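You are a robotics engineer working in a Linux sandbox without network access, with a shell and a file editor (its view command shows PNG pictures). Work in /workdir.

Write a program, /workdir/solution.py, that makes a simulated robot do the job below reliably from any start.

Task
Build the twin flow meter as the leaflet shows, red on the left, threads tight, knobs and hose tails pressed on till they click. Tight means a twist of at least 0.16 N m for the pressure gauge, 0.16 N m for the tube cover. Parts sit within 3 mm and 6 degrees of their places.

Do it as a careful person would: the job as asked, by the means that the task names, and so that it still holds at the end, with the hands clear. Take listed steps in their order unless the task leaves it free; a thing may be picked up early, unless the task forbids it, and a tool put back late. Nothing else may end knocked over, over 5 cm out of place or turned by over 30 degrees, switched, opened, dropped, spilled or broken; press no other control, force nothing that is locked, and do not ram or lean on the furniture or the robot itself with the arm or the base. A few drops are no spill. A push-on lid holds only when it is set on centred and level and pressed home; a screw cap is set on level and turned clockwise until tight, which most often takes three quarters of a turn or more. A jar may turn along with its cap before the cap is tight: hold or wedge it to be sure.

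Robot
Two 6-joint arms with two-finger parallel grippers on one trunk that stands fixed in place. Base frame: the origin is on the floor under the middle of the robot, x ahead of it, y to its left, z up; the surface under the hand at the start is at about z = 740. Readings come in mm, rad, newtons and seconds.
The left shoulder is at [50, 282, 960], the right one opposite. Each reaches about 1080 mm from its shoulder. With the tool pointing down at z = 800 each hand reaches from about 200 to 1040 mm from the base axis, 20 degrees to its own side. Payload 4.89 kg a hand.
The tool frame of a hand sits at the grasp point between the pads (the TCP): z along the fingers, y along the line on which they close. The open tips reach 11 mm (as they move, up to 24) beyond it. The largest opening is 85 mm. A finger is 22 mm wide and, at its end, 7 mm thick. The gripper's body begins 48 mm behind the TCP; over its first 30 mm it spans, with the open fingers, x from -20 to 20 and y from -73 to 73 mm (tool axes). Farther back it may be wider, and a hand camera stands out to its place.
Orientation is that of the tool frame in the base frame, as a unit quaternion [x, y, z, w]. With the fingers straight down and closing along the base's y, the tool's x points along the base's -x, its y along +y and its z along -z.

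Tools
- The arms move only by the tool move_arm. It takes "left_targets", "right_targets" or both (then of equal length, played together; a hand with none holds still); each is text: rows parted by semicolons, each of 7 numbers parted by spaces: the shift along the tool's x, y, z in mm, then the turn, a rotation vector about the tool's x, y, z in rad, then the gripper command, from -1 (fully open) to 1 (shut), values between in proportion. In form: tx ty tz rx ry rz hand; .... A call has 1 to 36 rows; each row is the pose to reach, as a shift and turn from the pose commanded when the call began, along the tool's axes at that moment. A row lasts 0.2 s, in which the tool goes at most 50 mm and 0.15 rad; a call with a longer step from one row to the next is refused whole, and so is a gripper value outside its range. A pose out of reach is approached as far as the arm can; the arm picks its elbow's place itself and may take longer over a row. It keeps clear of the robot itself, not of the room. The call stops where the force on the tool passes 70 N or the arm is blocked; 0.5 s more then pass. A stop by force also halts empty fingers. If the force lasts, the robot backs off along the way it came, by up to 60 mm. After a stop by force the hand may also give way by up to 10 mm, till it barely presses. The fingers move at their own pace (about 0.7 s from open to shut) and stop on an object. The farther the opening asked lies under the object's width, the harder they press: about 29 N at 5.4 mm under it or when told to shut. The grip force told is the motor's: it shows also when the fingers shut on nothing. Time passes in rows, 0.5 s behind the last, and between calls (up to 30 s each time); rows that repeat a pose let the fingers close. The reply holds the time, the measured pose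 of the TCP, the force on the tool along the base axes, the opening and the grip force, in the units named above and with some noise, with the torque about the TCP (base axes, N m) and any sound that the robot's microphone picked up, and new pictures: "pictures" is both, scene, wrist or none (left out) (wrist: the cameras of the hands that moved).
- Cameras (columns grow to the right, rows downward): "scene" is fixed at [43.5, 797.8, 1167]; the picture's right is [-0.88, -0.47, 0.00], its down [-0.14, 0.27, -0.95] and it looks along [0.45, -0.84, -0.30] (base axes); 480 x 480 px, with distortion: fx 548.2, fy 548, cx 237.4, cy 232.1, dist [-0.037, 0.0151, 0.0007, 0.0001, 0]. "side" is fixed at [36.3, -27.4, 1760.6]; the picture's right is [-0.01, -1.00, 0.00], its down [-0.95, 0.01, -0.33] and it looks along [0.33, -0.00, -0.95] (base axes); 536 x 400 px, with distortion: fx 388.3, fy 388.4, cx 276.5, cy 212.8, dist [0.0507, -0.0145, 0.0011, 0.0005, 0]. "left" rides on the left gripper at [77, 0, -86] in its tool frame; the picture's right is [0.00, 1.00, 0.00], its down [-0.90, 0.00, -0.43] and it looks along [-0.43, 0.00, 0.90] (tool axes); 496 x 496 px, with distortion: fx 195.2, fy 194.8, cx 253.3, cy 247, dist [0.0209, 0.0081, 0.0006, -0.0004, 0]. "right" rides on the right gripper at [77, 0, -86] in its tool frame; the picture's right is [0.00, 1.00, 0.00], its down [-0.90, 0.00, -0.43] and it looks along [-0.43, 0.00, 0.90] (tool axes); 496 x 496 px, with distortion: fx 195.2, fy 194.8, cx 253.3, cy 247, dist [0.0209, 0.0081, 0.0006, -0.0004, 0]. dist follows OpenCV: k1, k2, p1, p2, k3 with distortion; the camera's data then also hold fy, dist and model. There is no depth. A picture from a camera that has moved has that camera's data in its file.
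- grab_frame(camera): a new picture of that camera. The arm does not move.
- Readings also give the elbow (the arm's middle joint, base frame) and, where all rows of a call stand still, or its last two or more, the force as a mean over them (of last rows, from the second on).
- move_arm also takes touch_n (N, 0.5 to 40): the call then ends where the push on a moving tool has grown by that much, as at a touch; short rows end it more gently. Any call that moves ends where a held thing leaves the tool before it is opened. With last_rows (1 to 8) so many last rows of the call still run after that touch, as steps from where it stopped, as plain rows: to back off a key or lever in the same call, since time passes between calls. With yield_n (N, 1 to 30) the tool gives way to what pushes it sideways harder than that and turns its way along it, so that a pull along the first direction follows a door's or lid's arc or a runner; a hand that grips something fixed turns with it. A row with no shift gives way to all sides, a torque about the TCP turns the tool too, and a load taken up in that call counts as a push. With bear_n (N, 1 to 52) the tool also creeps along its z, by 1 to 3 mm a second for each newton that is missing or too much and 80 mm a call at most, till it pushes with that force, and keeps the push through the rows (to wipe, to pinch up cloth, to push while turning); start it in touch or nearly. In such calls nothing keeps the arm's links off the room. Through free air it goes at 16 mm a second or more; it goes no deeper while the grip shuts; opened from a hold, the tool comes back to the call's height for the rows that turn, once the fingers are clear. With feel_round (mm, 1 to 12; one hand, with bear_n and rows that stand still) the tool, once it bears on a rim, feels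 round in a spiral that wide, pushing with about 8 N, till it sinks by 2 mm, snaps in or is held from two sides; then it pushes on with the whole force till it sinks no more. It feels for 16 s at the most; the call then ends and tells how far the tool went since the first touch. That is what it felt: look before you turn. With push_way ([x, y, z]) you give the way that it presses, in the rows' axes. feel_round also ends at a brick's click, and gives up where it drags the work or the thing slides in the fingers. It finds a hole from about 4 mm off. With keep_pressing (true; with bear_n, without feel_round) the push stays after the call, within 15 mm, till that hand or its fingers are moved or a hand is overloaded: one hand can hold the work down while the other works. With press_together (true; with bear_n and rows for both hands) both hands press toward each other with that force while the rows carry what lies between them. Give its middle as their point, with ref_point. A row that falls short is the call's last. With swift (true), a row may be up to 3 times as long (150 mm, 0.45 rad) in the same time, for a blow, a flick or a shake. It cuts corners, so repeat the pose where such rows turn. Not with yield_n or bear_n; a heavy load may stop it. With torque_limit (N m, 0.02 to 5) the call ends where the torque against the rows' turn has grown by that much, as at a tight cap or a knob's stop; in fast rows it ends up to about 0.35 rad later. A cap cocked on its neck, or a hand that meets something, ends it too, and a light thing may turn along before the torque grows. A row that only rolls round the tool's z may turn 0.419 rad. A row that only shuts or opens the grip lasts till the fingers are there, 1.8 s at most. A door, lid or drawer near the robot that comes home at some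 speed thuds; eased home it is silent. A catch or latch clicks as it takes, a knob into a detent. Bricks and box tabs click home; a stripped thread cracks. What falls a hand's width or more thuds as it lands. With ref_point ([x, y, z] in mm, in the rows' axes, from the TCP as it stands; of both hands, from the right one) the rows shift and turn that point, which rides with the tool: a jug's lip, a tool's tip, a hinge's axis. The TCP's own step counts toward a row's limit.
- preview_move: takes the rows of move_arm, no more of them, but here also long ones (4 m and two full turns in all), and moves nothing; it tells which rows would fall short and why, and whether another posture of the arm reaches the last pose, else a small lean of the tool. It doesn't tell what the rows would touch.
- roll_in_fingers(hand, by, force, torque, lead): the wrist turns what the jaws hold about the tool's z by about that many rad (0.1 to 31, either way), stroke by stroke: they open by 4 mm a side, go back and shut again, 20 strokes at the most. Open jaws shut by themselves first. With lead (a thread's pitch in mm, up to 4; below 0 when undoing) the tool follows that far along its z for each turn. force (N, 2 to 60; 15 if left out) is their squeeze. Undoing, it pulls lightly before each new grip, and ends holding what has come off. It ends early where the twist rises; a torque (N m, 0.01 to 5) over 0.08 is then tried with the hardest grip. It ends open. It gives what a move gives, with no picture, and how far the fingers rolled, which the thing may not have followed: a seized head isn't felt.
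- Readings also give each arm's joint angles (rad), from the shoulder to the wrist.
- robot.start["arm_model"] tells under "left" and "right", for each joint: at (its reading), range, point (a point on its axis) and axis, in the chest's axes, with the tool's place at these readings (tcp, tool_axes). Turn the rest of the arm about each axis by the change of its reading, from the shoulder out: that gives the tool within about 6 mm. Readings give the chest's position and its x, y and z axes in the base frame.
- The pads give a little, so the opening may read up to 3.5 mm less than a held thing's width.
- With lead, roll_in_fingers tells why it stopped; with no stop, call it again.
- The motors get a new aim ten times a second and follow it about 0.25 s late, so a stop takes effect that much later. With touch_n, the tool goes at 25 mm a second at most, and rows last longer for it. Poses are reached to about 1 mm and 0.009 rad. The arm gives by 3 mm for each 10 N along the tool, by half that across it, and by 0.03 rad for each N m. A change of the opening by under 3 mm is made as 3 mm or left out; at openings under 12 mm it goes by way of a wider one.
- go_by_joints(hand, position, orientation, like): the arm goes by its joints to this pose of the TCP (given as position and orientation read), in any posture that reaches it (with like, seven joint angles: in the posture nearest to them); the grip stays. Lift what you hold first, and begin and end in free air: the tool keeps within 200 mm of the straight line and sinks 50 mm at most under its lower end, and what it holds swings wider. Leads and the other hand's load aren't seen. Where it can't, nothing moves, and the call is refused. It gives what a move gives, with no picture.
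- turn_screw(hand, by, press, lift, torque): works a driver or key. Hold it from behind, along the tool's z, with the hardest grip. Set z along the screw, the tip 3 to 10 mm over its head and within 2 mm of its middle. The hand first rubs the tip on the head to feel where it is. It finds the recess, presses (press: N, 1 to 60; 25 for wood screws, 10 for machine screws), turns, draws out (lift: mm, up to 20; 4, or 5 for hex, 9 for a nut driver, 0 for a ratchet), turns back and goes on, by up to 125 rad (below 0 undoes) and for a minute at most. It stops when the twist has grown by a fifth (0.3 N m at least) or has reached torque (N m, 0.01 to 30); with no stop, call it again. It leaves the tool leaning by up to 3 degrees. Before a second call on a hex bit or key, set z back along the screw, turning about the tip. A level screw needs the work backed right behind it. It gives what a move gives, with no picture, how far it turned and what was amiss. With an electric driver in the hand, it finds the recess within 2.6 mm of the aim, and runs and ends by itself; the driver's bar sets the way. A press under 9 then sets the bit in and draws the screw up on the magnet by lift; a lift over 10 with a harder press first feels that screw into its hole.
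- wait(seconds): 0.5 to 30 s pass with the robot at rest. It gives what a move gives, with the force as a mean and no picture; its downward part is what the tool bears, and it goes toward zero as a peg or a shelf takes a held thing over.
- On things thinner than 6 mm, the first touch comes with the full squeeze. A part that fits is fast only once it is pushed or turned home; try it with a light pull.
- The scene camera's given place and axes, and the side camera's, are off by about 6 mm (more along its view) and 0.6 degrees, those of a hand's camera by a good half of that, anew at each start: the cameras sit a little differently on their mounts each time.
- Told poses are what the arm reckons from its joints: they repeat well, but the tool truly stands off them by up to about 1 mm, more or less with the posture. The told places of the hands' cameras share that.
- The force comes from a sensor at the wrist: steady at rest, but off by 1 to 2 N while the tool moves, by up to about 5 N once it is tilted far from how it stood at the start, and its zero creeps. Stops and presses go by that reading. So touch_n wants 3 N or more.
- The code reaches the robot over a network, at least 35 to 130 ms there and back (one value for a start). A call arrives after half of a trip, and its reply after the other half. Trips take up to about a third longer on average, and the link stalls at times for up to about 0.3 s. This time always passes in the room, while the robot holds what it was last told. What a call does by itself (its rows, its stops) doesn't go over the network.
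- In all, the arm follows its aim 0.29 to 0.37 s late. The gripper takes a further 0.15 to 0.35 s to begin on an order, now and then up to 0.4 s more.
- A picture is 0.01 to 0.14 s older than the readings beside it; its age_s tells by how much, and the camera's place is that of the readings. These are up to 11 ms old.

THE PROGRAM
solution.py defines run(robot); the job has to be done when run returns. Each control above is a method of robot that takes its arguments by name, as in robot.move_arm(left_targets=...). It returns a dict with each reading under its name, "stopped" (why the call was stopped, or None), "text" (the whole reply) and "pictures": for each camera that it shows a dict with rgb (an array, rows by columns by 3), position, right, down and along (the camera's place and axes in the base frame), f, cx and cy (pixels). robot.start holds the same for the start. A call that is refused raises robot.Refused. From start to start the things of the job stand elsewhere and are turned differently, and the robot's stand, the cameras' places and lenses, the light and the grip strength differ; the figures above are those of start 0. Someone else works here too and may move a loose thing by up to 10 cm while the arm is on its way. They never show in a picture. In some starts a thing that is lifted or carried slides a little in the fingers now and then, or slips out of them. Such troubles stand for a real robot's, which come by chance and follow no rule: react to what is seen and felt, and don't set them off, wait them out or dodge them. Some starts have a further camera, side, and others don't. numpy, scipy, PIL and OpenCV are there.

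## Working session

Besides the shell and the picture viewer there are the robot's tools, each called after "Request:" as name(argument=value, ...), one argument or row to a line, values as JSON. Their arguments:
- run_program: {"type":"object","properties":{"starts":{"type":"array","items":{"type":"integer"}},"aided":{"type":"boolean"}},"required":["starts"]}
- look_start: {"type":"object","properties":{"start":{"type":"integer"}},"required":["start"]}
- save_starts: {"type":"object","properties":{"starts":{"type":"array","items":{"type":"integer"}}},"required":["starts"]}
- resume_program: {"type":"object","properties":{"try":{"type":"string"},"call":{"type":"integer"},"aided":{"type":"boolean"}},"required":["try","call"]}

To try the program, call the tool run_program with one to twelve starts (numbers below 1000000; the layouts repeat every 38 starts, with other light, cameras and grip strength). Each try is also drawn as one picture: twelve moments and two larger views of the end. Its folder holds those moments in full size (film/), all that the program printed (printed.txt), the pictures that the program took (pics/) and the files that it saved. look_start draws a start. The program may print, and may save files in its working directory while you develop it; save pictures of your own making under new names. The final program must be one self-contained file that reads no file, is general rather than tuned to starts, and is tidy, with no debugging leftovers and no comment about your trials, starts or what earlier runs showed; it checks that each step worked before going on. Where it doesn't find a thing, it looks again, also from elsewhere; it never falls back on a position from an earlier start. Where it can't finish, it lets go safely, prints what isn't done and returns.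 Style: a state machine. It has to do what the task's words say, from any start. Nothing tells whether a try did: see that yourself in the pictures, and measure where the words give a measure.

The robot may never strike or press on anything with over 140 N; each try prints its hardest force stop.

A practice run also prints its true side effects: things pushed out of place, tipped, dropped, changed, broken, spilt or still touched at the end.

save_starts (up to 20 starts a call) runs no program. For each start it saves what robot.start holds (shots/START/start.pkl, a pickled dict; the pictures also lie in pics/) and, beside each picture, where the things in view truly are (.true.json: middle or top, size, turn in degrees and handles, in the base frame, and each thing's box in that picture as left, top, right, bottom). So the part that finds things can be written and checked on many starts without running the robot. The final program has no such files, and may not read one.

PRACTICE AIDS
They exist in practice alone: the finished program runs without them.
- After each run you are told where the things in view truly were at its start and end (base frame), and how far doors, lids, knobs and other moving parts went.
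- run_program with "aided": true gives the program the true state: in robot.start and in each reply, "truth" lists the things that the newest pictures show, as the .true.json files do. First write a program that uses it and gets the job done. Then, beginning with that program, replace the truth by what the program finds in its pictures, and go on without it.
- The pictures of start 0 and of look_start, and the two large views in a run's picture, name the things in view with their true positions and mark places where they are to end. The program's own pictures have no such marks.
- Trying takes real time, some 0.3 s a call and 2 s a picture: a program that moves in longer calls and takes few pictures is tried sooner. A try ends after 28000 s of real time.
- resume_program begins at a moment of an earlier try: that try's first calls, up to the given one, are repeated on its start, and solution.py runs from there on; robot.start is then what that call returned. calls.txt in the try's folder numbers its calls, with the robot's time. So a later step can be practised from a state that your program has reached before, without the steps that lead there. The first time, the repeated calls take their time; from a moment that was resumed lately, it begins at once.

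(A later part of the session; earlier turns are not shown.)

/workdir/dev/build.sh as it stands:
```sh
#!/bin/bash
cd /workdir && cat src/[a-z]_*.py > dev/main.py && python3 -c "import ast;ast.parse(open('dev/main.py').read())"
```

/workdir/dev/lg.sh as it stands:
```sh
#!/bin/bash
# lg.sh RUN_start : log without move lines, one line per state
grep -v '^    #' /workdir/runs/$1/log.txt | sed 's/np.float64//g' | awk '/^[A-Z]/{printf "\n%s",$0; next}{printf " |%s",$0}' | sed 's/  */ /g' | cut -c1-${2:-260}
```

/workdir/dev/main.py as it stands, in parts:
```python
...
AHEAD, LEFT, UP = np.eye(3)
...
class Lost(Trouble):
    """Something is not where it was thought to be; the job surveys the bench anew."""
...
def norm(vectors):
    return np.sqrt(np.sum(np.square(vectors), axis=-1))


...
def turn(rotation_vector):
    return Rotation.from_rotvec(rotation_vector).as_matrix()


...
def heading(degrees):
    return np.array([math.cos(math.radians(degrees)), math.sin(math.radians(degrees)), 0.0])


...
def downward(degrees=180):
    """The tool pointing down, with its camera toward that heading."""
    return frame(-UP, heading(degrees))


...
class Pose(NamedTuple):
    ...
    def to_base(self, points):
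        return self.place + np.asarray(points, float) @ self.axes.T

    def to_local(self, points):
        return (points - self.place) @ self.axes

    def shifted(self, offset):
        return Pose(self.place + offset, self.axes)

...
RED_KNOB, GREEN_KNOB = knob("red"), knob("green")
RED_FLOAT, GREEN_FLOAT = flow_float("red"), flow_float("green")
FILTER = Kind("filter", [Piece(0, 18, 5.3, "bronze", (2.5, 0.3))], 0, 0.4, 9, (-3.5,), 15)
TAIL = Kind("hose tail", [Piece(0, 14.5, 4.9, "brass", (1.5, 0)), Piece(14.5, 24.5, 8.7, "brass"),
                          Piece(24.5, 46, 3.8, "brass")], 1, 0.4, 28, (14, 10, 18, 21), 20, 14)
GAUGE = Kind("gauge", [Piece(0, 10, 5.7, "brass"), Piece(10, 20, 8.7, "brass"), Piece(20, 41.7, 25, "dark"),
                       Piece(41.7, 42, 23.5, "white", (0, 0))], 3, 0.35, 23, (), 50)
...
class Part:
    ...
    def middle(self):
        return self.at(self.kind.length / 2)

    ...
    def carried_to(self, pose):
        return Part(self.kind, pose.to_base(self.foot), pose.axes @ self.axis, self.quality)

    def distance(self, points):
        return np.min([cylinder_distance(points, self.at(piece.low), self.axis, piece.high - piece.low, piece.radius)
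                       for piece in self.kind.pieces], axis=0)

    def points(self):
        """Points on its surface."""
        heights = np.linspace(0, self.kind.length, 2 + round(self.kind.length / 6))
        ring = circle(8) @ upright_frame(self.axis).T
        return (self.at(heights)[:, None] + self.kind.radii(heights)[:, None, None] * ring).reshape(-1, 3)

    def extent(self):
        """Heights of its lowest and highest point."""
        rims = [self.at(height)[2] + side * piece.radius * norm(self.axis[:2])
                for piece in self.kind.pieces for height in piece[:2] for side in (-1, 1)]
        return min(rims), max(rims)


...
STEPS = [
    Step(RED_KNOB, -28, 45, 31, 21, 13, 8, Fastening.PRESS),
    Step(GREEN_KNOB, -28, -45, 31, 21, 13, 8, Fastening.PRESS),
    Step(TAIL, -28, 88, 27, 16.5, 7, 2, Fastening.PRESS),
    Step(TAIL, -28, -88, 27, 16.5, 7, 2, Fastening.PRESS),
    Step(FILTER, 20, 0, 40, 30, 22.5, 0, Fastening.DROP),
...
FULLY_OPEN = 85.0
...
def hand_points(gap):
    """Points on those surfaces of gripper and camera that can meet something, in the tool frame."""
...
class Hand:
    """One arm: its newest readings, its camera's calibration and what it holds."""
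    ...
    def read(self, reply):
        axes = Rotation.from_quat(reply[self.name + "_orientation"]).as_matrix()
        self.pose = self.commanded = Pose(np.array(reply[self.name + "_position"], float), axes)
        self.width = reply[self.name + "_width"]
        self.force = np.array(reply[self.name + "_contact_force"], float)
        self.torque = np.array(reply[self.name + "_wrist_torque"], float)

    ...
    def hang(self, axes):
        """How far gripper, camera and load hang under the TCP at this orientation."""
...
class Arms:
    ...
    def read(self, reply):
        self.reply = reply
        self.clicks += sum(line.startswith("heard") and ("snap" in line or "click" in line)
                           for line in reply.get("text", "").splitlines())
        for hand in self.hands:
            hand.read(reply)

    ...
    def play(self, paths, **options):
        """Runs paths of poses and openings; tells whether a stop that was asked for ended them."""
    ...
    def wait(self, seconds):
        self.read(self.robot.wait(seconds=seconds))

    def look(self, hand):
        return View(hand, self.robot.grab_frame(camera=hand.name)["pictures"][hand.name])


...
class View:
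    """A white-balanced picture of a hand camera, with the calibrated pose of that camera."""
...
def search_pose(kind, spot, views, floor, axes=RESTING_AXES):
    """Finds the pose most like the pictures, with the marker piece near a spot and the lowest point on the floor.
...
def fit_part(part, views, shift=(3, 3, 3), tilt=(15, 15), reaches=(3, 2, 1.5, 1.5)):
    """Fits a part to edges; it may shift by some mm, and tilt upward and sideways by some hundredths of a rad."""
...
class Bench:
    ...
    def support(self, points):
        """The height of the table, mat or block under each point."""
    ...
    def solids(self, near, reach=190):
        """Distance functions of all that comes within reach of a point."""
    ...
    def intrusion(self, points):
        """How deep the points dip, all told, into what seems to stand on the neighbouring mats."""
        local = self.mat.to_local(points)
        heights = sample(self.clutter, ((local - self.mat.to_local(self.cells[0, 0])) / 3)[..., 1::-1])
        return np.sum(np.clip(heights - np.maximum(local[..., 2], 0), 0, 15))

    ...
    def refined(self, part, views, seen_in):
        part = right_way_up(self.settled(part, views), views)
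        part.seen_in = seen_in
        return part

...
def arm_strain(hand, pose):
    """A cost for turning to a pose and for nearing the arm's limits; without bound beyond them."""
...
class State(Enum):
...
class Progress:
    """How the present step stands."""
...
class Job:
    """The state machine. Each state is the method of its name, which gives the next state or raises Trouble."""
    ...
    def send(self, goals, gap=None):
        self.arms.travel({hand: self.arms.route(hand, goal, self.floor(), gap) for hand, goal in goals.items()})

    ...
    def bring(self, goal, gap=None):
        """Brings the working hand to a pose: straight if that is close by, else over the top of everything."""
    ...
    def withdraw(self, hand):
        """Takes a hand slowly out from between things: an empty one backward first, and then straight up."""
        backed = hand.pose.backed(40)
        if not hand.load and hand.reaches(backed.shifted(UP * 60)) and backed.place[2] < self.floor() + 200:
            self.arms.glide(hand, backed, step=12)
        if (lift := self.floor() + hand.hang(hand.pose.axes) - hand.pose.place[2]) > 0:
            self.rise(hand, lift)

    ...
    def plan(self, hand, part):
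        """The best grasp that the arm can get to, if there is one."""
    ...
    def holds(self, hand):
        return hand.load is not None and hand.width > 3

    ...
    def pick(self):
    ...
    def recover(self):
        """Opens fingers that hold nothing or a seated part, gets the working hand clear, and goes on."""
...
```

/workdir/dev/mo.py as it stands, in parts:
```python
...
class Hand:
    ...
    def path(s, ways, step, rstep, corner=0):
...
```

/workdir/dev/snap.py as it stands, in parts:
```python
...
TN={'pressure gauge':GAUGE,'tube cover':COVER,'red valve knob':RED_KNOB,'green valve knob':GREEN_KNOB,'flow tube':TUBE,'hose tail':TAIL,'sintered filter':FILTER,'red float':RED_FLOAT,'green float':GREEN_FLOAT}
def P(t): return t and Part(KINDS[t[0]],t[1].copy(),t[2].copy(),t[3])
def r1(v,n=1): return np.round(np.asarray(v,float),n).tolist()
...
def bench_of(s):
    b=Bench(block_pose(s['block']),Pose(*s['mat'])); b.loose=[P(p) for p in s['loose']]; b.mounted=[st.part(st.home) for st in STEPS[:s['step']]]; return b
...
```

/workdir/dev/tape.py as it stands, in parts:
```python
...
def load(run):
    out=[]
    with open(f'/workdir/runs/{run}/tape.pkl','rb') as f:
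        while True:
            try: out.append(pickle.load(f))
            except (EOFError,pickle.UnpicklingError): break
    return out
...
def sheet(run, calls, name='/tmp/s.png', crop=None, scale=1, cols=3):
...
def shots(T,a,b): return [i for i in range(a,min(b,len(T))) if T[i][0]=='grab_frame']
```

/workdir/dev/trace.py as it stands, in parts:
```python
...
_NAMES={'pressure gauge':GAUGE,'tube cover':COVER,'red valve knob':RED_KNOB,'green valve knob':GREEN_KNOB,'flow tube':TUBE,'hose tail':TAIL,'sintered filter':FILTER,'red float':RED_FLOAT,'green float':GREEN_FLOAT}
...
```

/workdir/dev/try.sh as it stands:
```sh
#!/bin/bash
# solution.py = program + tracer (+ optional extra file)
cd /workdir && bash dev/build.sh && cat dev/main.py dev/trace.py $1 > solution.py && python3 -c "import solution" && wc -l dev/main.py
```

View /tmp/s.png

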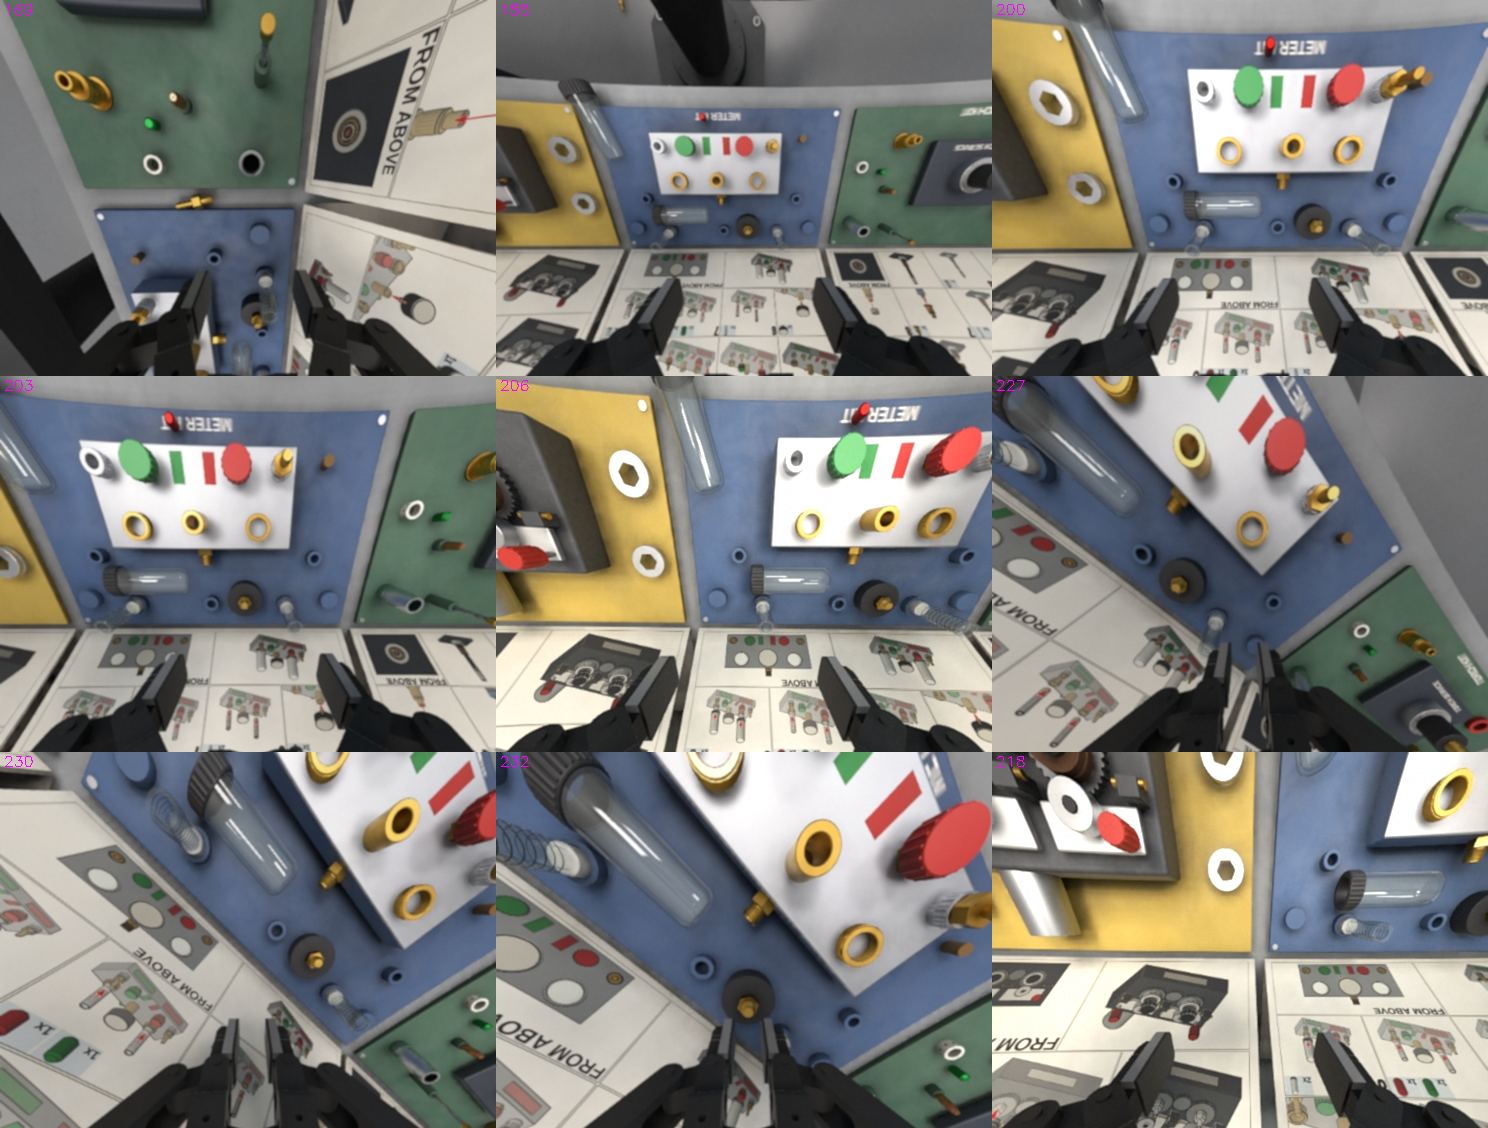

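```bash
cd /workdir && export OMP_NUM_THREADS=1 OPENBLAS_NUM_THREADS=1 && cat > dev/moves.py <<'EOF'
"""when did true things move: usage run [name]"""
import sys; sys.path.insert(0,'/workdir/dev')
from tape import *
T=load(sys.argv[1]); last={}
for i,(n,kw,r) in enumerate(T):
    for t in r.get('truth',[]) if n in('grab_frame','start') else []:
        if sys.argv[2] in t['name']:
            key=(t['name'],tuple(np.round(np.array(t['centre'])/3)),t['tilt'])
            if key not in last: last[key]=1; print(i,r.get('snap',{}).get('state'),t['name'],t['centre'],'tilt',t['tilt'],t.get('foot_top_z'))
EOF
python3 dev/moves.py 019_start264 gauge | head; grep -m1 found runs/019_start264/log.txt | cut -c1-300;  bash dev/lg.sh 019_start264 170 | sed -n '5,32p'
```

```text
0 None pressure gauge [480.0, 125.0, 771.0] tilt 0 [750.0, 792.0]
121 INSPECT pressure gauge [487.0, 150.0, 771.0] tilt 180 [750.0, 792.0]
329 FIND_BLOCK pressure gauge [483.0, 149.0, 771.0] tilt 180 [750.0, 792.0]
385 FIND_BLOCK pressure gauge [483.0, 147.0, 771.0] tilt 180 [750.0, 792.0]
429 FIND_BLOCK pressure gauge [481.0, 147.0, 771.0] tilt 180 [750.0, 792.0]
529 FIND_BLOCK pressure gauge [481.0, 145.0, 771.0] tilt 180 [750.0, 792.0]
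617 FIND_BLOCK pressure gauge [478.0, 146.0, 771.0] tilt 180 [750.0, 792.0]
672 SEAT pressure gauge [341.0, 12.0, 826.0] tilt 172 [800.0, 852.0]
  block [369.2, 99.4, 785.6, -0.1] found [('gauge', [110.0, 25.0, -15.0], 0, 0.71), ('tube cover', [-56.0, -192.0, -19.0], 91, 0.56), ('tube cover', [100.0, 200.0, -18.0], 89, 0.52), ('red knob', [-98.0, -108.0, -37.0], 0, 0.9), ('green knob', [-64.0, 195.0, -27.0], 0, 0.87), ('flow tube', [128.0, -
MAP left red knob #43 t44 pic22 right | block [369.2, 99.4, 785.6, -0.1] found [('gauge', [110.0, 25.0, -15.0], 0, 0.71), ('tube cover', [-56.0, -192.0, -19.0], 91, 0.56)
CHOOSE left red knob #43 t44 pic22 right | chose right SEAT c12 tilt0 w27+10 [-98.0, -108.0, -37.0]
INSPECT left red knob #44 t44 pic22 right | seen q0.89 err[-0.7, -1.4, -0.4] lean 0/0 SEAT c12 tilt0 w27+10
PICK left red knob #53 t66 pic25 right
SEAT left red knob #57 t73 pic25 right | block [369.1, 98.6, 0.2] q0.82 | load err[-0.6, -0.8, -0.1] lean 0/0
PRESS left red knob #62 t80 pic26 right
RELEASE left red knob #63 t82 pic26 right
CHECK left red knob #65 t85 pic26 right | block [369.4, 98.5, -0.1] q0.87 | seated True err[-0.6, -1.5, -0.4] lean 0/0
CHOOSE right green knob #67 t86 pic27 right | chose right SEAT c7 tilt0 w27+10 [-64.0, 195.0, -27.0]
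INSPECT right green knob #69 t91 pic27 right | seen q0.91 err[-0.7, -1.5, -0.4] lean 0/0 SEAT c7 tilt0 w27+10
PICK right green knob #78 t96 pic30 right
SEAT right green knob #82 t103 pic30 right | block [369.4, 98.8, -0.0] q0.85 | load err[-0.0, -0.1, -0.1] lean 0/1
PRESS right green knob #87 t110 pic31 right
RELEASE right green knob #88 t113 pic31 right
CHECK right green knob #90 t115 pic31 right | block [369.4, 98.4, 0.0] q0.90 | seated True err[-0.6, -1.6, -0.4] lean 0/0
CHOOSE left hose tail #92 t117 pic32 right | chose right MOVE c69 tilt15 w10+10 [47.0, -162.0, -27.0]
INSPECT left hose tail #93 t117 pic32 right | seen q0.76 err[-0.9, -0.9, 0.3] lean 90/90 MOVE c68 tilt15 w10+10
PICK left hose tail #102 t124 pic35 right
SET_DOWN left hose tail #106 t131 pic35 right
CHOOSE left hose tail #112 t142 pic35 right | chose right PASS_ON c29 tilt0 w17+10 [110.0, -45.0, -27.0]
INSPECT left hose tail #113 t142 pic35 right | seen q0.70 err[-0.6, -1.1, 0.3] lean 90/90 PASS_ON c28 tilt0 w17+10
PICK left hose tail #122 t150 pic38 right
HAND_OVER left hose tail #126 t156 pic38 right
SEAT left hose tail #133 t170 pic38 left | block [369.0, 100.1, 0.5] q0.77 | load err[-0.1, 0.2, -0.3] lean 0/0
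PRESS left hose tail #140 t180 pic39 left
RELEASE left hose tail #141 t182 pic39 left
CHECK left hose tail #143 t185 pic39 left | block [368.7, 100.3, 0.5] q0.82 | seated True err[-0.7, 0.2, -0.4] lean 0/0
CHOOSE right hose tail #146 t188 pic40 left | chose left MOVE c66 tilt21 w36+10 [100.0, 200.0, -18.0]
```

```bash
cd /workdir && export OMP_NUM_THREADS=1 OPENBLAS_NUM_THREADS=1 && sed -n '/^SET_DOWN left hose/,/^PICK/p' runs/019_start264/log.txt | cut -c1-200; cat > /tmp/g.py <<'EOF'
import sys; sys.path.insert(0,'/workdir/dev')
from snap import *
T=load('019_start264')
for i in shots(T,43,125):
    g=[(t['centre'],t['tilt']) for t in T[i][2].get('truth',[]) if 'gauge' in t['name']]
    if g: print(i,g)
b=bench_of(T[shots(T,93,102)[-1]][2]['snap']); gauge=[p for p in b.loose if p.kind is GAUGE][0]
for i in range(44,122):
    if T[i][0]!='move_arm': continue
    for hn,sd in (('left',1),('right',-1)):
        if hn+'_targets' not in T[i][1]: continue
        j=i-1
        while hn+'_position' not in T[j][2]: j-=1
        h=Hand(hn,sd); h.read(T[j][2]); a=h.pose; best=(99,)
        for k,row in enumerate(T[i][1][hn+'_targets'].split(';')):
            v=np.array(row.split(),float); p=Pose(a.to_base(v[:3]),a.axes@turn(v[3:6])); gap=max((1-v[6])*42.5,h.width if v[6]==1 else 0)
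            pts=p.to_base(hand_points(round(gap))); d=gauge.distance(pts)
            if d.min()<best[0]: best=(d.min().round(1),k,hand_points(round(gap))[d.argmin()].round(0),p.place.round(0),p.axes[:,2].round(2),p.axes[:,0].round(2))
        if best[0]<30: print(i,hn,best)
sheet(T,shots(T,93,122),cols=3)
EOF
python3 /tmp/g.py
```

```text
SET_DOWN left hose tail #106 t131 pic35 right
    #107 133.6 l6 [499.0, 599.9, 999.1] w0.0 F[0.0, -1.0, 1.0] Tz-0.01 
    #109 136.9 r12 [461.3, 64.0, 794.5] w10.0 F[1.0, -0.0, 0.0] Tz-0.01 
    #110 139.1 r7 [462.0, 64.9, 779.2] w10.0 F[0.0, -1.0, 2.0] Tz0.00 {'touch_n': 4.0} stopped in row 7 (right hand): touch
    #111 140.8 r1 [461.9, 64.8, 779.2] w22.6 F[0.0, -1.0, 1.0] Tz-0.01 
    #112 142.2 r3 [461.7, 64.7, 813.8] w22.6 F[0.0, -1.0, -1.0] Tz-0.02 
CHOOSE left hose tail #112 t142 pic35 right
  chose right PASS_ON c29 tilt0 w17+10 [110.0, -45.0, -27.0]
INSPECT left hose tail #113 t142 pic35 right
    #115 146.3 r5 [536.1, 102.3, 900.1] w27.4 F[0.0, -1.0, -1.0] Tz-0.01 
    #118 147.9 r3 [465.6, -18.7, 899.4] w27.4 F[1.0, -0.0, -0.0] Tz-0.03 
    #120 149.8 r5 [471.5, 58.6, 813.5] w27.4 F[1.0, -0.0, 0.0] Tz0.00 
  seen q0.70 err[-0.6, -1.1, 0.3] lean 90/90 PASS_ON c28 tilt0 w17+10
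PICK left hose tail #122 t150 pic38 right
47 [([480.0, 125.0, 771.0], 0)]
50 [([480.0, 125.0, 771.0], 0)]
52 [([480.0, 125.0, 771.0], 0)]
60 [([480.0, 125.0, 771.0], 0)]
67 [([480.0, 125.0, 771.0], 0)]
72 [([480.0, 125.0, 771.0], 0)]
75 [([480.0, 125.0, 771.0], 0)]
77 [([480.0, 125.0, 771.0], 0)]
85 [([480.0, 125.0, 771.0], 0)]
92 [([480.0, 125.0, 771.0], 0)]
96 [([480.0, 125.0, 771.0], 0)]
99 [([480.0, 125.0, 771.0], 0)]
101 [([480.0, 125.0, 771.0], 0)]
116 [([480.0, 125.0, 771.0], 0)]
119 [([480.0, 125.0, 771.0], 0)]
121 [([487.0, 150.0, 771.0], 180)]
109 right (np.float64(16.5), 11, array([ 8., 19., 18.]), array([462.,  65., 794.]), array([-0.22,  0.13, -0.97]), array([-0.84,  0.48,  0.25]))
110 right (np.float64(5.9), 6, array([ 14.,  31., -18.]), array([462.,  65., 774.]), array([-0.22,  0.13, -0.97]), array([-0.84,  0.48,  0.25]))
111 right (np.float64(6.9), 0, array([  7.,  37., -18.]), array([462.,  65., 779.]), array([-0.22,  0.13, -0.97]), array([-0.84,  0.48,  0.25]))
112 right (np.float64(10.2), 0, array([ 8., 25., 18.]), array([462.,  65., 791.]), array([-0.22,  0.13, -0.97]), array([-0.84,  0.48,  0.25]))
120 right (np.float64(13.0), 4, array([ 8., 28., 18.]), array([471.,  59., 813.]), array([ 0., -0., -1.]), array([-0.87,  0.5 , -0.  ]))
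```

View /tmp/s.png

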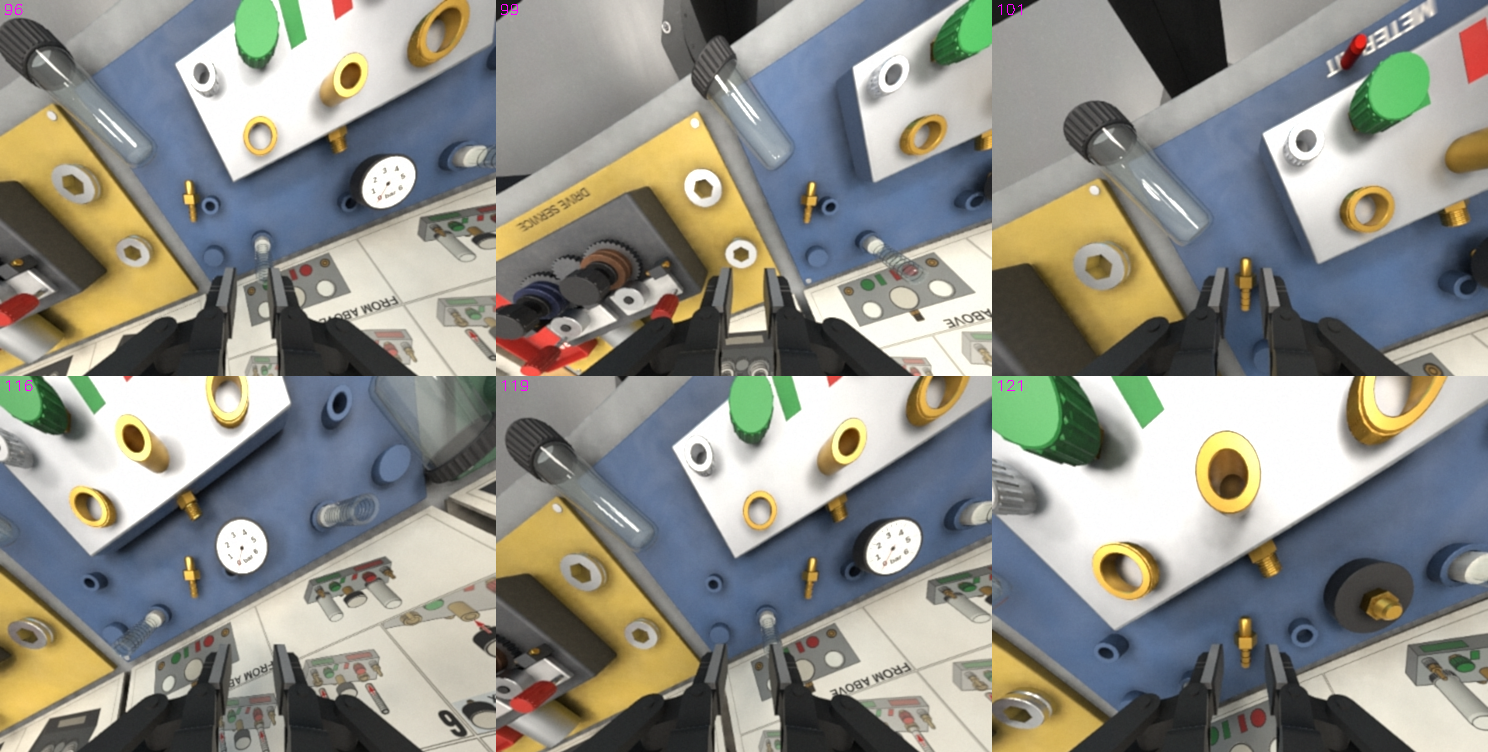

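```bash
cd /workdir && export OMP_NUM_THREADS=1 OPENBLAS_NUM_THREADS=1 && cat > dev/strays.py <<'EOF'
"""loose things that changed place without having been picked"""
import sys,glob,os; sys.path.insert(0,'/workdir/dev')
from snap import *
for run in sys.argv[1:]:
    run=os.path.basename(run); T=load(run); known=[]; out=[]
    for i in shots(T,0,99999):
        s=T[i][2]['snap']; 
        if 'truth' not in T[i][2]: continue
        j=i
        while 'left_position' not in T[j][2]: j-=1
        tc=[np.array(T[j][2][h+'_position']) for h in ('left','right')]
        for t in T[i][2]['truth']:
            if t['name'] not in TN: continue
            c=np.array(t['centre']); same=[k for k in known if k[0]==t['name'] and norm(k[1]-c)<4 and abs(k[2]-t['tilt'])<15]
            if same: same[0][3]=i; continue
            if s['block'] is not None and s['state']!='CALIBRATE' and c[2]<790:
                mine=[P(p) for p in s['loose'] if p[0]==TN[t['name']].name and norm(P(p).middle-c)<12]
                if not mine:
                    old=sorted([k for k in known if k[0]==t['name']],key=lambda k:norm(k[1]-c))[:1]
                    out.append('#%d %s %s %s tilt%d yaw%s <- %s; hand %.0f away; target %s'%(i,s['state'],t['name'],r1(c,0),t['tilt'],t.get('turn'),[(r1(k[1],0),k[2],k[4],'#%d'%k[3]) for k in old],min(norm(p-c) for p in tc),s['part'] and s['part'][0]))
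            known.append([t['name'],c,t['tilt'],i,t.get('turn')])
    for o in out[:3]: print(run,o)
EOF
python3 - <<'EOF'
import sys; sys.path.insert(0,'/workdir/dev')
from tape import *
T=load('019_start264'); print(T[121][2]['truth'][0]); print(T[120][2]['text'][:900])
EOF
python3 dev/strays.py runs/01[4679]_start* 2>&1 | cut -c1-220
```

```text
{'name': 'sintered filter', 'centre': [329.0, 243.0, 759.0], 'size': [11.0, 11.0, 18.0], 'yaw': 159.0, 'tilt': 0, 'foot_top_z': [750.0, 768.0]}
time_s: 149.8
left_position: [499.1, 599.7, 999.3]
left_orientation: [0.0, 1.0, 0.0, -0.002]
left_contact_force: [-0.5, -0.6, 0.3]
left_wrist_torque: [0.09, -0.07, 0.0]
left_width: 0.0
left_grip_force: 33.8
left_joint angles: [-0.674, -0.021, 0.0, 1.967, 1.943, 1.573, -0.675]
left_elbow: [57.1, 409.0, 1385.1]
right_position: [471.5, 58.6, 813.5]
right_orientation: [0.259, 0.966, -0.001, 0.0]
right_contact_force: [0.7, -0.3, 0.1]
right_wrist_torque: [0.06, 0.1, 0.0]
right_width: 27.4
right_grip_force: 0.1
right_joint angles: [0.648, 0.564, 0.0, 1.745, 2.307, 1.573, 1.169]
right_elbow: [237.0, -277.1, 1318.9]
right joints allow a turn about the tool's z of: [1.745, -4.189]
chest position: [0.0, -0.0, 960.0]
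chest axes: [[1.0, 0.0, 0.0], [0.0, 1.0, 0.0], [0.0, 0.0, 1.0]]
014_start92 #114 FIND_BLOCK hose tail [349.0, 133.0, 758.0] tilt90 yawNone <- [([281.0, 158.0, 758.0], 90, None, '#104')]; hand 303 away; target hose tail
014_start95 #164 FIND_BLOCK hose tail [152.0, -189.0, 8.0] tilt90 yawNone <- [([503.0, -197.0, 758.0], 90, None, '#134')]; hand 1079 away; target hose tail
014_start98 #148 INSPECT hose tail [352.0, -201.0, 758.0] tilt90 yawNone <- [([352.0, -219.0, 758.0], 90, None, '#134')]; hand 154 away; target hose tail
016_start182 #172 INSPECT hose tail [384.0, -254.0, 758.0] tilt90 yawNone <- [([429.0, -301.0, 758.0], 90, None, '#170')]; hand 89 away; target hose tail
016_start186 #104 INSPECT hose tail [334.0, -184.0, 758.0] tilt90 yawNone <- [([389.0, -151.0, 758.0], 90, None, '#102')]; hand 79 away; target hose tail
017_start201 #165 FIND_BLOCK hose tail [276.0, -204.0, 758.0] tilt90 yawNone <- [([290.0, -215.0, 758.0], 90, None, '#154')]; hand 335 away; target hose tail
017_start207 #206 INSPECT sintered filter [495.0, -198.0, 759.0] tilt0 yawNone <- [([438.0, -203.0, 759.0], 0, None, '#204')]; hand 80 away; target filter
017_start222 #136 INSPECT hose tail [483.0, 317.0, 758.0] tilt90 yawNone <- [([460.0, 297.0, 758.0], 90, None, '#134')]; hand 74 away; target hose tail
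019_start236 #112 INSPECT hose tail [376.0, -170.0, 758.0] tilt90 yawNone <- [([469.0, -171.0, 758.0], 90, None, '#110')]; hand 101 away; target hose tail
019_start242 #180 CHECK tube cover [292.0, -151.0, 769.0] tilt91 yawNone <- [([264.0, -162.0, 769.0], 91, None, '#171')]; hand 135 away; target hose tail
019_start263 #357 FIND_BLOCK tube cover [353.0, 168.0, 764.0] tilt91 yawNone <- [([354.0, 150.0, 769.0], 91, None, '#349')]; hand 298 away; target tube cover
019_start264 #121 INSPECT pressure gauge [487.0, 150.0, 771.0] tilt180 yawNone <- [([480.0, 125.0, 771.0], 0, None, '#119')]; hand 102 away; target hose tail
019_start264 #185 FIND_BLOCK hose tail [-156.0, -331.0, 8.0] tilt90 yawNone <- [([417.0, -62.0, 758.0], 90, None, '#101')]; hand 1209 away; target hose tail
019_start264 #329 FIND_BLOCK pressure gauge [483.0, 149.0, 771.0] tilt180 yawNone <- [([487.0, 150.0, 771.0], 180, None, '#320')]; hand 284 away; target hose tail
```

```bash
cd /workdir && export OMP_NUM_THREADS=1 OPENBLAS_NUM_THREADS=1 && cat > dev/x_drop.py <<'EOF'


# ---- experiment: how far do dropped parts travel
def run(robot):
    import json
    job=Job(robot); arms=job.arms; out=open('drops.txt','w',buffering=1)
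    state=State.FIND_BLOCK
    while state is not State.CHOOSE: state=getattr(job,state.name.lower())()
    b=job.bench; rng=np.random.default_rng(int(abs(b.block.place[0]*1000))); lost=0
    small=(TAIL,TAIL,TAIL,RED_KNOB,GREEN_KNOB,FILTER,RED_FLOAT,GREEN_FLOAT)
    for trial in range(36):
        try:
            job.progress=Progress(); kind=small[rng.integers(len(small))]
            offers=[o for o in job.offers(b,[p for p in b.loose if p.kind is kind]) if o.cost<110]
            if not offers: continue
            _,part,hand=offers[0]; job.part,job.hand=part,hand; job.steps=[s for s in STEPS if s.kind is kind]
            job.grasp=job.plan(hand,part)
            if not job.grasp: continue
            job.pick()
            extra=rng.choice([0,0,40,100]); speed=rng.choice([0,100,225]); way=heading(rng.uniform(0,360))
            for k in range(30):
                spot=b.mat.to_base((rng.uniform(-100,50),rng.uniform(-60,210)*hand.side,0))
                pose=Pose(spot,hand.pose.axes); pose=pose.shifted(UP*arms.left.hang.__func__(hand,pose.axes))
                if all(arm_strain(hand,pose.shifted(UP*80+way*d))<10 for d in (-90,0,90)): break
            pts=np.vstack([hand_points(round(hand.width+20)),hand.load.points()]); solids=b.solids(spot,400)
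            line=[way*d for d in np.linspace(-1,1,7)*speed*0.4]
            while min(s(np.vstack([pose.to_base(pts)+o for o in line])).min() for s in solids)<15 or b.intrusion(np.vstack([pose.to_base(pts)+o for o in line]))>5: pose=pose.shifted(UP*5)
            pose=pose.shifted(UP*extra)
            job.bring(pose.shifted(line[0])); w=hand.width
            if not job.holds(hand): raise Lost('slipped')
            load=hand.load.carried_to(pose); z=load.extent()[0]-b.mat.place[2]; under=float(b.support(load.middle))-b.mat.place[2]
            path=[(pose.shifted(way*speed*0.2*k),0 if k<0 else w+20) for k in (-1,0,1,2)]
            try: arms.play({hand:path})
            except Trouble: pass
            hand.load=None; arms.wait(2)
            job.withdraw(hand); views=[]; truth=[]
            for place in ((job.middle[0]+70,job.middle[1],1000),):
                hands=sorted(arms.hands,key=lambda h:h.pose.place[1]*h.side)
                job.send({h:Pose(np.array(place)+150*h.side*LEFT,downward()) for h in hands},FULLY_OPEN)
                for h in hands:
                    r=robot.grab_frame(camera=h.name); views.append(View(h,r['pictures'][h.name])); truth+=r['truth']
            others=[p for p in b.loose if p.kind is kind]
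            T=[t for t in truth if _NAMES.get(t['name']) is kind and all(norm(p.middle-t['centre'])>12 for p in others)]
            end=T and b.mat.to_local(np.array(T[0]['centre'])).round().tolist()
            print(json.dumps(dict(kind=kind.name,z=round(z),under=round(under),speed=int(speed),way=way.round(2).tolist()[:2],at=b.mat.to_local(load.middle).round().tolist()[:2],end=end,tilt=T and T[0]['tilt'],held=round(load.lean))),file=out)
            if T and end[2]>-30:
                c=np.array(T[0]['centre']); hand=job.hand=arms.left if c[1]>0 else arms.right; views=[]
                for dy in (50,-50):
                    p=Pose(np.array([c[0]+30,c[1]+dy,900]),downward())
                    if arm_strain(hand,p)<math.inf: job.bring(p); views.append(arms.look(hand))
                if views:
                    p=b.refined(fit_part(search_pose(kind,c,views,(T[0]['foot_top_z'][0]-1,T[0]['foot_top_z'][0]+2)),views),views,views); b.loose.append(p)
        except Trouble as e:
            print('#',e,file=out)
            for h in arms.hands: h.load=None
            if job.part in b.loose: b.loose.remove(job.part)
            try: job.recover()
            except Trouble: pass
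EOF
bash dev/try.sh dev/x_drop.py
```

```text
2067 dev/main.py
```

Request:
run_program(
  starts=[5,13,21,23,26,33],
  aided=true,
)

```text
start 5: the program ran to its end; ended at 435 s after 285 calls; force stops 0; side effects: none; picture: runs/020_start5/film.png
truly, at the start (base frame, mm): sintered filter middle [460.0, 169.0, 759.0], turned 69.0 degrees; flow tube middle [498.0, 110.0, 792.0], turned -90.0 degrees; red float middle [273.0, -218.0, 749.0], turned 38.0 degrees; flow tube middle [498.0, -110.0, 792.0], turned -90.0 degrees; green float middle [297.0, 142.0, 759.0], turned 89.0 degrees; pressure gauge middle [483.0, -29.0, 771.0], turned -24.0 degrees; tube cover middle [366.0, 147.0, 769.0], turned 161.0 degrees; red valve knob middle [262.0, -124.0, 753.0], turned -88.0 degrees; hose tail middle [435.0, 225.0, 757.0], turned -90.0 degrees; tube cover middle [490.0, -175.0, 801.0], turned -90.0 degrees; green valve knob middle [330.0, 254.0, 759.0], turned 151.0 degrees; hose tail middle [407.0, -152.0, 758.0], turned -52.0 degrees; room light switch middle [736.0, 320.0, 1148.0], turned to 8.0 degrees (shut -8.0, open 8.0); light wall switch middle [736.0, 120.0, 1148.0], turned to 8.0 degrees (shut -8.0, open 8.0); torch leaflet middle [642.0, 435.0, 873.0], turned -90.0 degrees; wire liner middle [490.0, 330.0, 794.0], turned -90.0 degrees
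truly, at the end (base frame, mm): sintered filter middle [295.0, 53.0, 755.0], turned -180.0 degrees; flow tube middle [498.0, 110.0, 792.0], turned -90.0 degrees; red float middle [146.0, -71.0, 51.0], turned -84.0 degrees; flow tube middle [498.0, -110.0, 792.0], turned -90.0 degrees; green float middle [387.0, 164.0, 755.0], turned -159.0 degrees; pressure gauge middle [483.0, -29.0, 771.0], turned -24.0 degrees; tube cover middle [385.0, 218.0, 764.0], turned -88.0 degrees; red valve knob middle [217.0, -64.0, 59.0], turned 60.0 degrees; hose tail middle [156.0, 21.0, 55.0], turned 21.0 degrees; tube cover middle [490.0, -175.0, 801.0], turned -90.0 degrees; green valve knob middle [411.0, 186.0, 759.0], turned -90.0 degrees; hose tail middle [407.0, -152.0, 758.0], turned -52.0 degrees; push-on nozzle middle [480.0, 260.0, 780.0], turned -90.0 degrees; new drive roll middle [440.0, -261.0, 757.0], turned -56.0 degrees; wire liner middle [490.0, 330.0, 794.0], turned -90.0 degrees; gas diffuser middle [375.0, 257.0, 756.0], turned -90.0 degrees
truly, parts that move: room light switch turns from -8 (shut) to 8 (open) degrees: 8 at the start, 8 to 8 on the way, 8 at the end; light wall switch turns from -8 (shut) to 8 (open) degrees: 8 at the start, 8 to 8 on the way, 8 at the end

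start 13: the program ran to its end; ended at 602 s after 409 calls; force stops 0; side effects: fm knob purge on the floor; fm tail purge on the floor; picture: runs/020_start13/film.png
truly, at the start (base frame, mm): sintered filter middle [473.0, -163.0, 759.0], turned -176.0 degrees; flow tube middle [548.0, 110.0, 792.0], turned -90.0 degrees; red float middle [429.0, -146.0, 759.0], turned 141.0 degrees; flow tube middle [548.0, -110.0, 792.0], turned -90.0 degrees; green float middle [477.0, 275.0, 759.0], turned -169.0 degrees; pressure gauge middle [545.0, 0.0, 775.0], turned -90.0 degrees; tube cover middle [540.0, 175.0, 801.0], turned -90.0 degrees; red valve knob middle [373.0, -162.0, 759.0], turned -118.0 degrees; hose tail middle [447.0, 193.0, 758.0], turned -69.0 degrees; tube cover middle [564.0, -259.0, 768.0], turned 6.0 degrees; green valve knob middle [371.0, 185.0, 759.0], turned 75.0 degrees; hose tail middle [532.0, -52.0, 758.0], turned -72.0 degrees; retaining knob middle [423.0, -373.0, 836.0], turned -90.0 degrees; retaining knob middle [423.0, -457.0, 836.0], turned -90.0 degrees; rusty drive roll middle [423.0, -373.0, 815.0], turned -90.0 degrees; burnt drive roll middle [423.0, -457.0, 815.0], turned -90.0 degrees
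truly, at the end (base frame, mm): sintered filter middle [341.0, 137.0, 759.0], turned 5.0 degrees; flow tube middle [548.0, 110.0, 792.0], turned -90.0 degrees; red float middle [412.0, -89.0, 791.0], turned 76.0 degrees; flow tube middle [548.0, -110.0, 792.0], turned -90.0 degrees; green float middle [19.0, 171.0, 51.0], turned 25.0 degrees; pressure gauge middle [570.0, 26.0, 771.0], turned -52.0 degrees; tube cover middle [540.0, 175.0, 801.0], turned -90.0 degrees; red valve knob middle [482.0, 108.0, 759.0], turned -139.0 degrees; hose tail middle [591.0, 78.0, 756.0], turned -180.0 degrees; tube cover middle [564.0, -259.0, 768.0], turned 6.0 degrees; green valve knob middle [349.0, -11.0, 13.0], turned -110.0 degrees; hose tail middle [510.0, -398.0, 8.0], turned 52.0 degrees; flow meter block middle [430.0, 0.0, 783.0], turned -90.0 degrees; gas diffuser middle [425.0, 257.0, 756.0], turned -90.0 degrees; retaining knob middle [423.0, -457.0, 836.0], turned -90.0 degrees; scrap tray middle [460.0, -591.0, 762.0], turned -90.0 degrees

start 21: the program ran to its end; ended at 755 s after 444 calls; force stops 0; side effects: none; picture: runs/020_start21/film.png
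truly, at the start (base frame, mm): sintered filter middle [274.0, -205.0, 749.0], turned 176.0 degrees; flow tube middle [498.0, 10.0, 792.0], turned -90.0 degrees; red float middle [412.0, -244.0, 759.0], turned -133.0 degrees; flow tube middle [498.0, -210.0, 792.0], turned -90.0 degrees; green float middle [296.0, -33.0, 759.0], turned -17.0 degrees; pressure gauge middle [319.0, 56.0, 771.0], turned -165.0 degrees; tube cover middle [490.0, 75.0, 801.0], turned -90.0 degrees; red valve knob middle [337.0, -264.0, 759.0], turned -90.0 degrees; hose tail middle [392.0, 64.0, 758.0], turned 117.0 degrees; tube cover middle [490.0, -275.0, 801.0], turned -90.0 degrees; green valve knob middle [322.0, 120.0, 755.0], turned -126.0 degrees; hose tail middle [475.0, -138.0, 758.0], turned 8.0 degrees; light wall switch middle [736.0, 20.0, 1148.0], turned to 8.0 degrees (shut -8.0, open 8.0); room light switch middle [736.0, 220.0, 1148.0], turned to 8.0 degrees (shut -8.0, open 8.0); retaining knob middle [373.0, -473.0, 836.0], turned -90.0 degrees; flow meter leaflet middle [642.0, -100.0, 873.0], turned -90.0 degrees
truly, at the end (base frame, mm): sintered filter middle [420.0, -210.0, 755.0], turned -43.0 degrees; flow tube middle [498.0, 10.0, 792.0], turned -79.0 degrees; red float middle [396.0, -319.0, 745.0], turned 58.0 degrees; flow tube middle [498.0, -210.0, 792.0], turned -89.0 degrees; green float middle [488.0, -246.0, 755.0], turned 153.0 degrees; pressure gauge middle [334.0, 39.0, 771.0], turned -56.0 degrees; tube cover middle [490.0, 75.0, 801.0], turned -90.0 degrees; red valve knob middle [452.0, -137.0, 759.0], turned -105.0 degrees; hose tail middle [542.0, -239.0, 755.0], turned -93.0 degrees; tube cover middle [490.0, -275.0, 801.0], turned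 -90.0 degrees; green valve knob middle [368.0, -84.0, 799.0], turned -104.0 degrees; hose tail middle [458.0, -245.0, 758.0], turned 136.0 degrees; flow meter block middle [380.0, -100.0, 783.0], turned -90.0 degrees; flow meter leaflet middle [642.0, -100.0, 873.0], turned -90.0 degrees; neck sleeve middle [495.0, 510.0, 784.0], turned -90.0 degrees; torch neck middle [450.0, 450.0, 805.0], turned -90.0 degrees
truly, parts that move: light wall switch turns from -8 (shut) to 8 (open) degrees: 8 at the start, 8 to 8 on the way, 8 at the end; room light switch turns from -8 (shut) to 8 (open) degrees: 8 at the start, 8 to 8 on the way, 8 at the end

start 23: the program ran to its end; ended at 597 s after 356 calls; force stops 0; side effects: fm float weld on the floor; picture: runs/020_start23/film.png
truly, at the start (base frame, mm): sintered filter middle [296.0, -133.0, 759.0], turned 130.0 degrees; flow tube middle [448.0, 110.0, 792.0], turned -90.0 degrees; red float middle [221.0, 10.0, 745.0], turned 89.0 degrees; flow tube middle [448.0, -110.0, 792.0], turned -90.0 degrees; green float middle [222.0, -88.0, 749.0], turned 161.0 degrees; pressure gauge middle [435.0, -24.0, 771.0], turned 10.0 degrees; tube cover middle [440.0, 175.0, 801.0], turned -90.0 degrees; red valve knob middle [240.0, -158.0, 759.0], turned -60.0 degrees; hose tail middle [380.0, 143.0, 775.0], turned -90.0 degrees; tube cover middle [440.0, -175.0, 801.0], turned -90.0 degrees; green valve knob middle [248.0, 220.0, 754.0], turned -64.0 degrees; hose tail middle [346.0, -147.0, 758.0], turned -128.0 degrees; light wall switch middle [686.0, 120.0, 1148.0], turned to 8.0 degrees (shut -8.0, open 8.0); room light switch middle [686.0, 320.0, 1148.0], turned to 8.0 degrees (shut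 -8.0, open 8.0); retaining knob middle [323.0, -373.0, 836.0], turned -90.0 degrees; wire drive leaflet middle [592.0, -435.0, 873.0], turned -90.0 degrees
truly, at the end (base frame, mm): sintered filter middle [270.0, -122.0, 755.0], turned -91.0 degrees; flow tube middle [448.0, 110.0, 792.0], turned -89.0 degrees; red float middle [107.0, 256.0, 5.0], turned -158.0 degrees; flow tube middle [448.0, -110.0, 792.0], turned -90.0 degrees; green float middle [401.0, -39.0, 755.0], turned 127.0 degrees; pressure gauge middle [435.0, -24.0, 771.0], turned 10.0 degrees; tube cover middle [440.0, 175.0, 801.0], turned -90.0 degrees; red valve knob middle [215.0, -87.0, 59.0], turned 123.0 degrees; hose tail middle [412.0, -1.0, 758.0], turned -147.0 degrees; tube cover middle [440.0, -175.0, 801.0], turned -90.0 degrees; green valve knob middle [420.0, 113.0, 763.0], turned -71.0 degrees; hose tail middle [392.0, -166.0, 758.0], turned 170.0 degrees; new drive roll middle [300.0, -261.0, 757.0], turned -73.0 degrees; new drive roll middle [390.0, -261.0, 757.0], turned -56.0 degrees; retaining knob middle [323.0, -373.0, 836.0], turned -90.0 degrees; neck sleeve middle [445.0, 610.0, 784.0], turned -90.0 degrees
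truly, parts that move: light wall switch turns from -8 (shut) to 8 (open) degrees: 8 at the start, 8 to 8 on the way, 8 at the end; room light switch turns from -8 (shut) to 8 (open) degrees: 8 at the start, 8 to 8 on the way, 8 at the end

start 26: the program ran to its end; ended at 244 s after 156 calls; force stops 0; side effects: fm tail weld on the floor; fm float purge on the floor; picture: runs/020_start26/film.png
truly, at the start (base frame, mm): sintered filter middle [355.0, 107.0, 759.0], turned 140.0 degrees; flow tube middle [448.0, 60.0, 792.0], turned -90.0 degrees; red float middle [242.0, -130.0, 759.0], turned -34.0 degrees; flow tube middle [448.0, -160.0, 792.0], turned -90.0 degrees; green float middle [439.0, 3.0, 759.0], turned -97.0 degrees; pressure gauge middle [445.0, -50.0, 775.0], turned -90.0 degrees; tube cover middle [440.0, 125.0, 801.0], turned -90.0 degrees; red valve knob middle [387.0, -251.0, 759.0], turned -175.0 degrees; hose tail middle [291.0, 134.0, 758.0], turned 6.0 degrees; tube cover middle [440.0, -225.0, 801.0], turned -90.0 degrees; green valve knob middle [223.0, 138.0, 754.0], turned 52.0 degrees; hose tail middle [349.0, -195.0, 758.0], turned 174.0 degrees; light wall switch middle [686.0, 70.0, 1148.0], turned to 8.0 degrees (shut -8.0, open 8.0); wire drive leaflet middle [592.0, -485.0, 873.0], turned -90.0 degrees; flow meter leaflet middle [592.0, -50.0, 873.0], turned -90.0 degrees; push-on nozzle middle [430.0, 210.0, 780.0], turned -90.0 degrees
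truly, at the end (base frame, mm): sintered filter middle [399.0, -54.0, 755.0], turned -163.0 degrees; flow tube middle [448.0, 60.0, 792.0], turned -90.0 degrees; red float middle [-22.0, -159.0, 51.0], turned 34.0 degrees; flow tube middle [448.0, -160.0, 792.0], turned -90.0 degrees; green float middle [286.0, 178.0, 5.0], turned -60.0 degrees; pressure gauge middle [445.0, -50.0, 775.0], turned -90.0 degrees; tube cover middle [440.0, 125.0, 801.0], turned -90.0 degrees; red valve knob middle [350.0, -269.0, 754.0], turned -175.0 degrees; hose tail middle [420.0, -217.0, 8.0], turned -83.0 degrees; tube cover middle [440.0, -225.0, 801.0], turned -90.0 degrees; green valve knob middle [222.0, 141.0, 754.0], turned 47.0 degrees; hose tail middle [392.0, -267.0, 748.0], turned 78.0 degrees; push-on nozzle middle [430.0, 210.0, 780.0], turned -90.0 degrees; new drive roll middle [390.0, -311.0, 757.0], turned -56.0 degrees; wire liner middle [440.0, 280.0, 794.0], turned -90.0 degrees; gas diffuser middle [325.0, 207.0, 756.0], turned -90.0 degrees
truly, parts that move: light wall switch turns from -8 (shut) to 8 (open) degrees: 8 at the start, 8 to 8 on the way, 8 at the end

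start 33: the program ran to its end; ended at 306 s after 206 calls; force stops 0; side effects: fm tail weld is still touched; picture: runs/020_start33/film.png
truly, at the start (base frame, mm): sintered filter middle [411.0, 89.0, 759.0], turned -64.0 degrees; flow tube middle [548.0, 60.0, 792.0], turned -90.0 degrees; red float middle [313.0, -123.0, 749.0], turned 107.0 degrees; flow tube middle [548.0, -160.0, 792.0], turned -90.0 degrees; green float middle [549.0, 99.0, 759.0], turned 177.0 degrees; pressure gauge middle [546.0, -21.0, 771.0], turned -55.0 degrees; tube cover middle [484.0, 175.0, 769.0], turned -65.0 degrees; red valve knob middle [410.0, -239.0, 759.0], turned 3.0 degrees; hose tail middle [480.0, 93.0, 775.0], turned -90.0 degrees; tube cover middle [514.0, -247.0, 769.0], turned -52.0 degrees; green valve knob middle [371.0, 92.0, 759.0], turned 90.0 degrees; hose tail middle [442.0, -191.0, 758.0], turned 168.0 degrees; room light switch middle [786.0, 270.0, 1148.0], turned to 8.0 degrees (shut -8.0, open 8.0); wire drive leaflet middle [692.0, -485.0, 873.0], turned -90.0 degrees; light wall switch middle [786.0, 70.0, 1148.0], turned to 8.0 degrees (shut -8.0, open 8.0); wire liner middle [540.0, 280.0, 794.0], turned -90.0 degrees
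truly, at the end (base frame, mm): sintered filter middle [382.0, 118.0, 759.0], turned -72.0 degrees; flow tube middle [548.0, 60.0, 792.0], turned -94.0 degrees; red float middle [395.0, -167.0, 755.0], turned -100.0 degrees; flow tube middle [548.0, -160.0, 792.0], turned -90.0 degrees; green float middle [593.0, -115.0, 751.0], turned -111.0 degrees; pressure gauge middle [546.0, -20.0, 771.0], turned -71.0 degrees; tube cover middle [484.0, 175.0, 769.0], turned -65.0 degrees; red valve knob middle [453.0, -30.0, 799.0], turned 161.0 degrees; hose tail middle [119.0, 40.0, 148.0], turned -180.0 degrees; tube cover middle [497.0, -261.0, 769.0], turned -140.0 degrees; green valve knob middle [511.0, -45.0, 763.0], turned -121.0 degrees; hose tail middle [434.0, -10.0, 794.0], turned 86.0 degrees; flow meter block middle [430.0, -50.0, 783.0], turned -90.0 degrees; gas diffuser middle [425.0, 207.0, 756.0], turned -90.0 degrees; push-on nozzle middle [530.0, 210.0, 780.0], turned -90.0 degrees; retaining knob middle [423.0, -507.0, 836.0], turned -90.0 degrees
truly, parts that move: room light switch turns from -8 (shut) to 8 (open) degrees: 8 at the start, 8 to 8 on the way, 8 at the end; light wall switch turns from -8 (shut) to 8 (open) degrees: 8 at the start, 8 to 8 on the way, 8 at the end
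```

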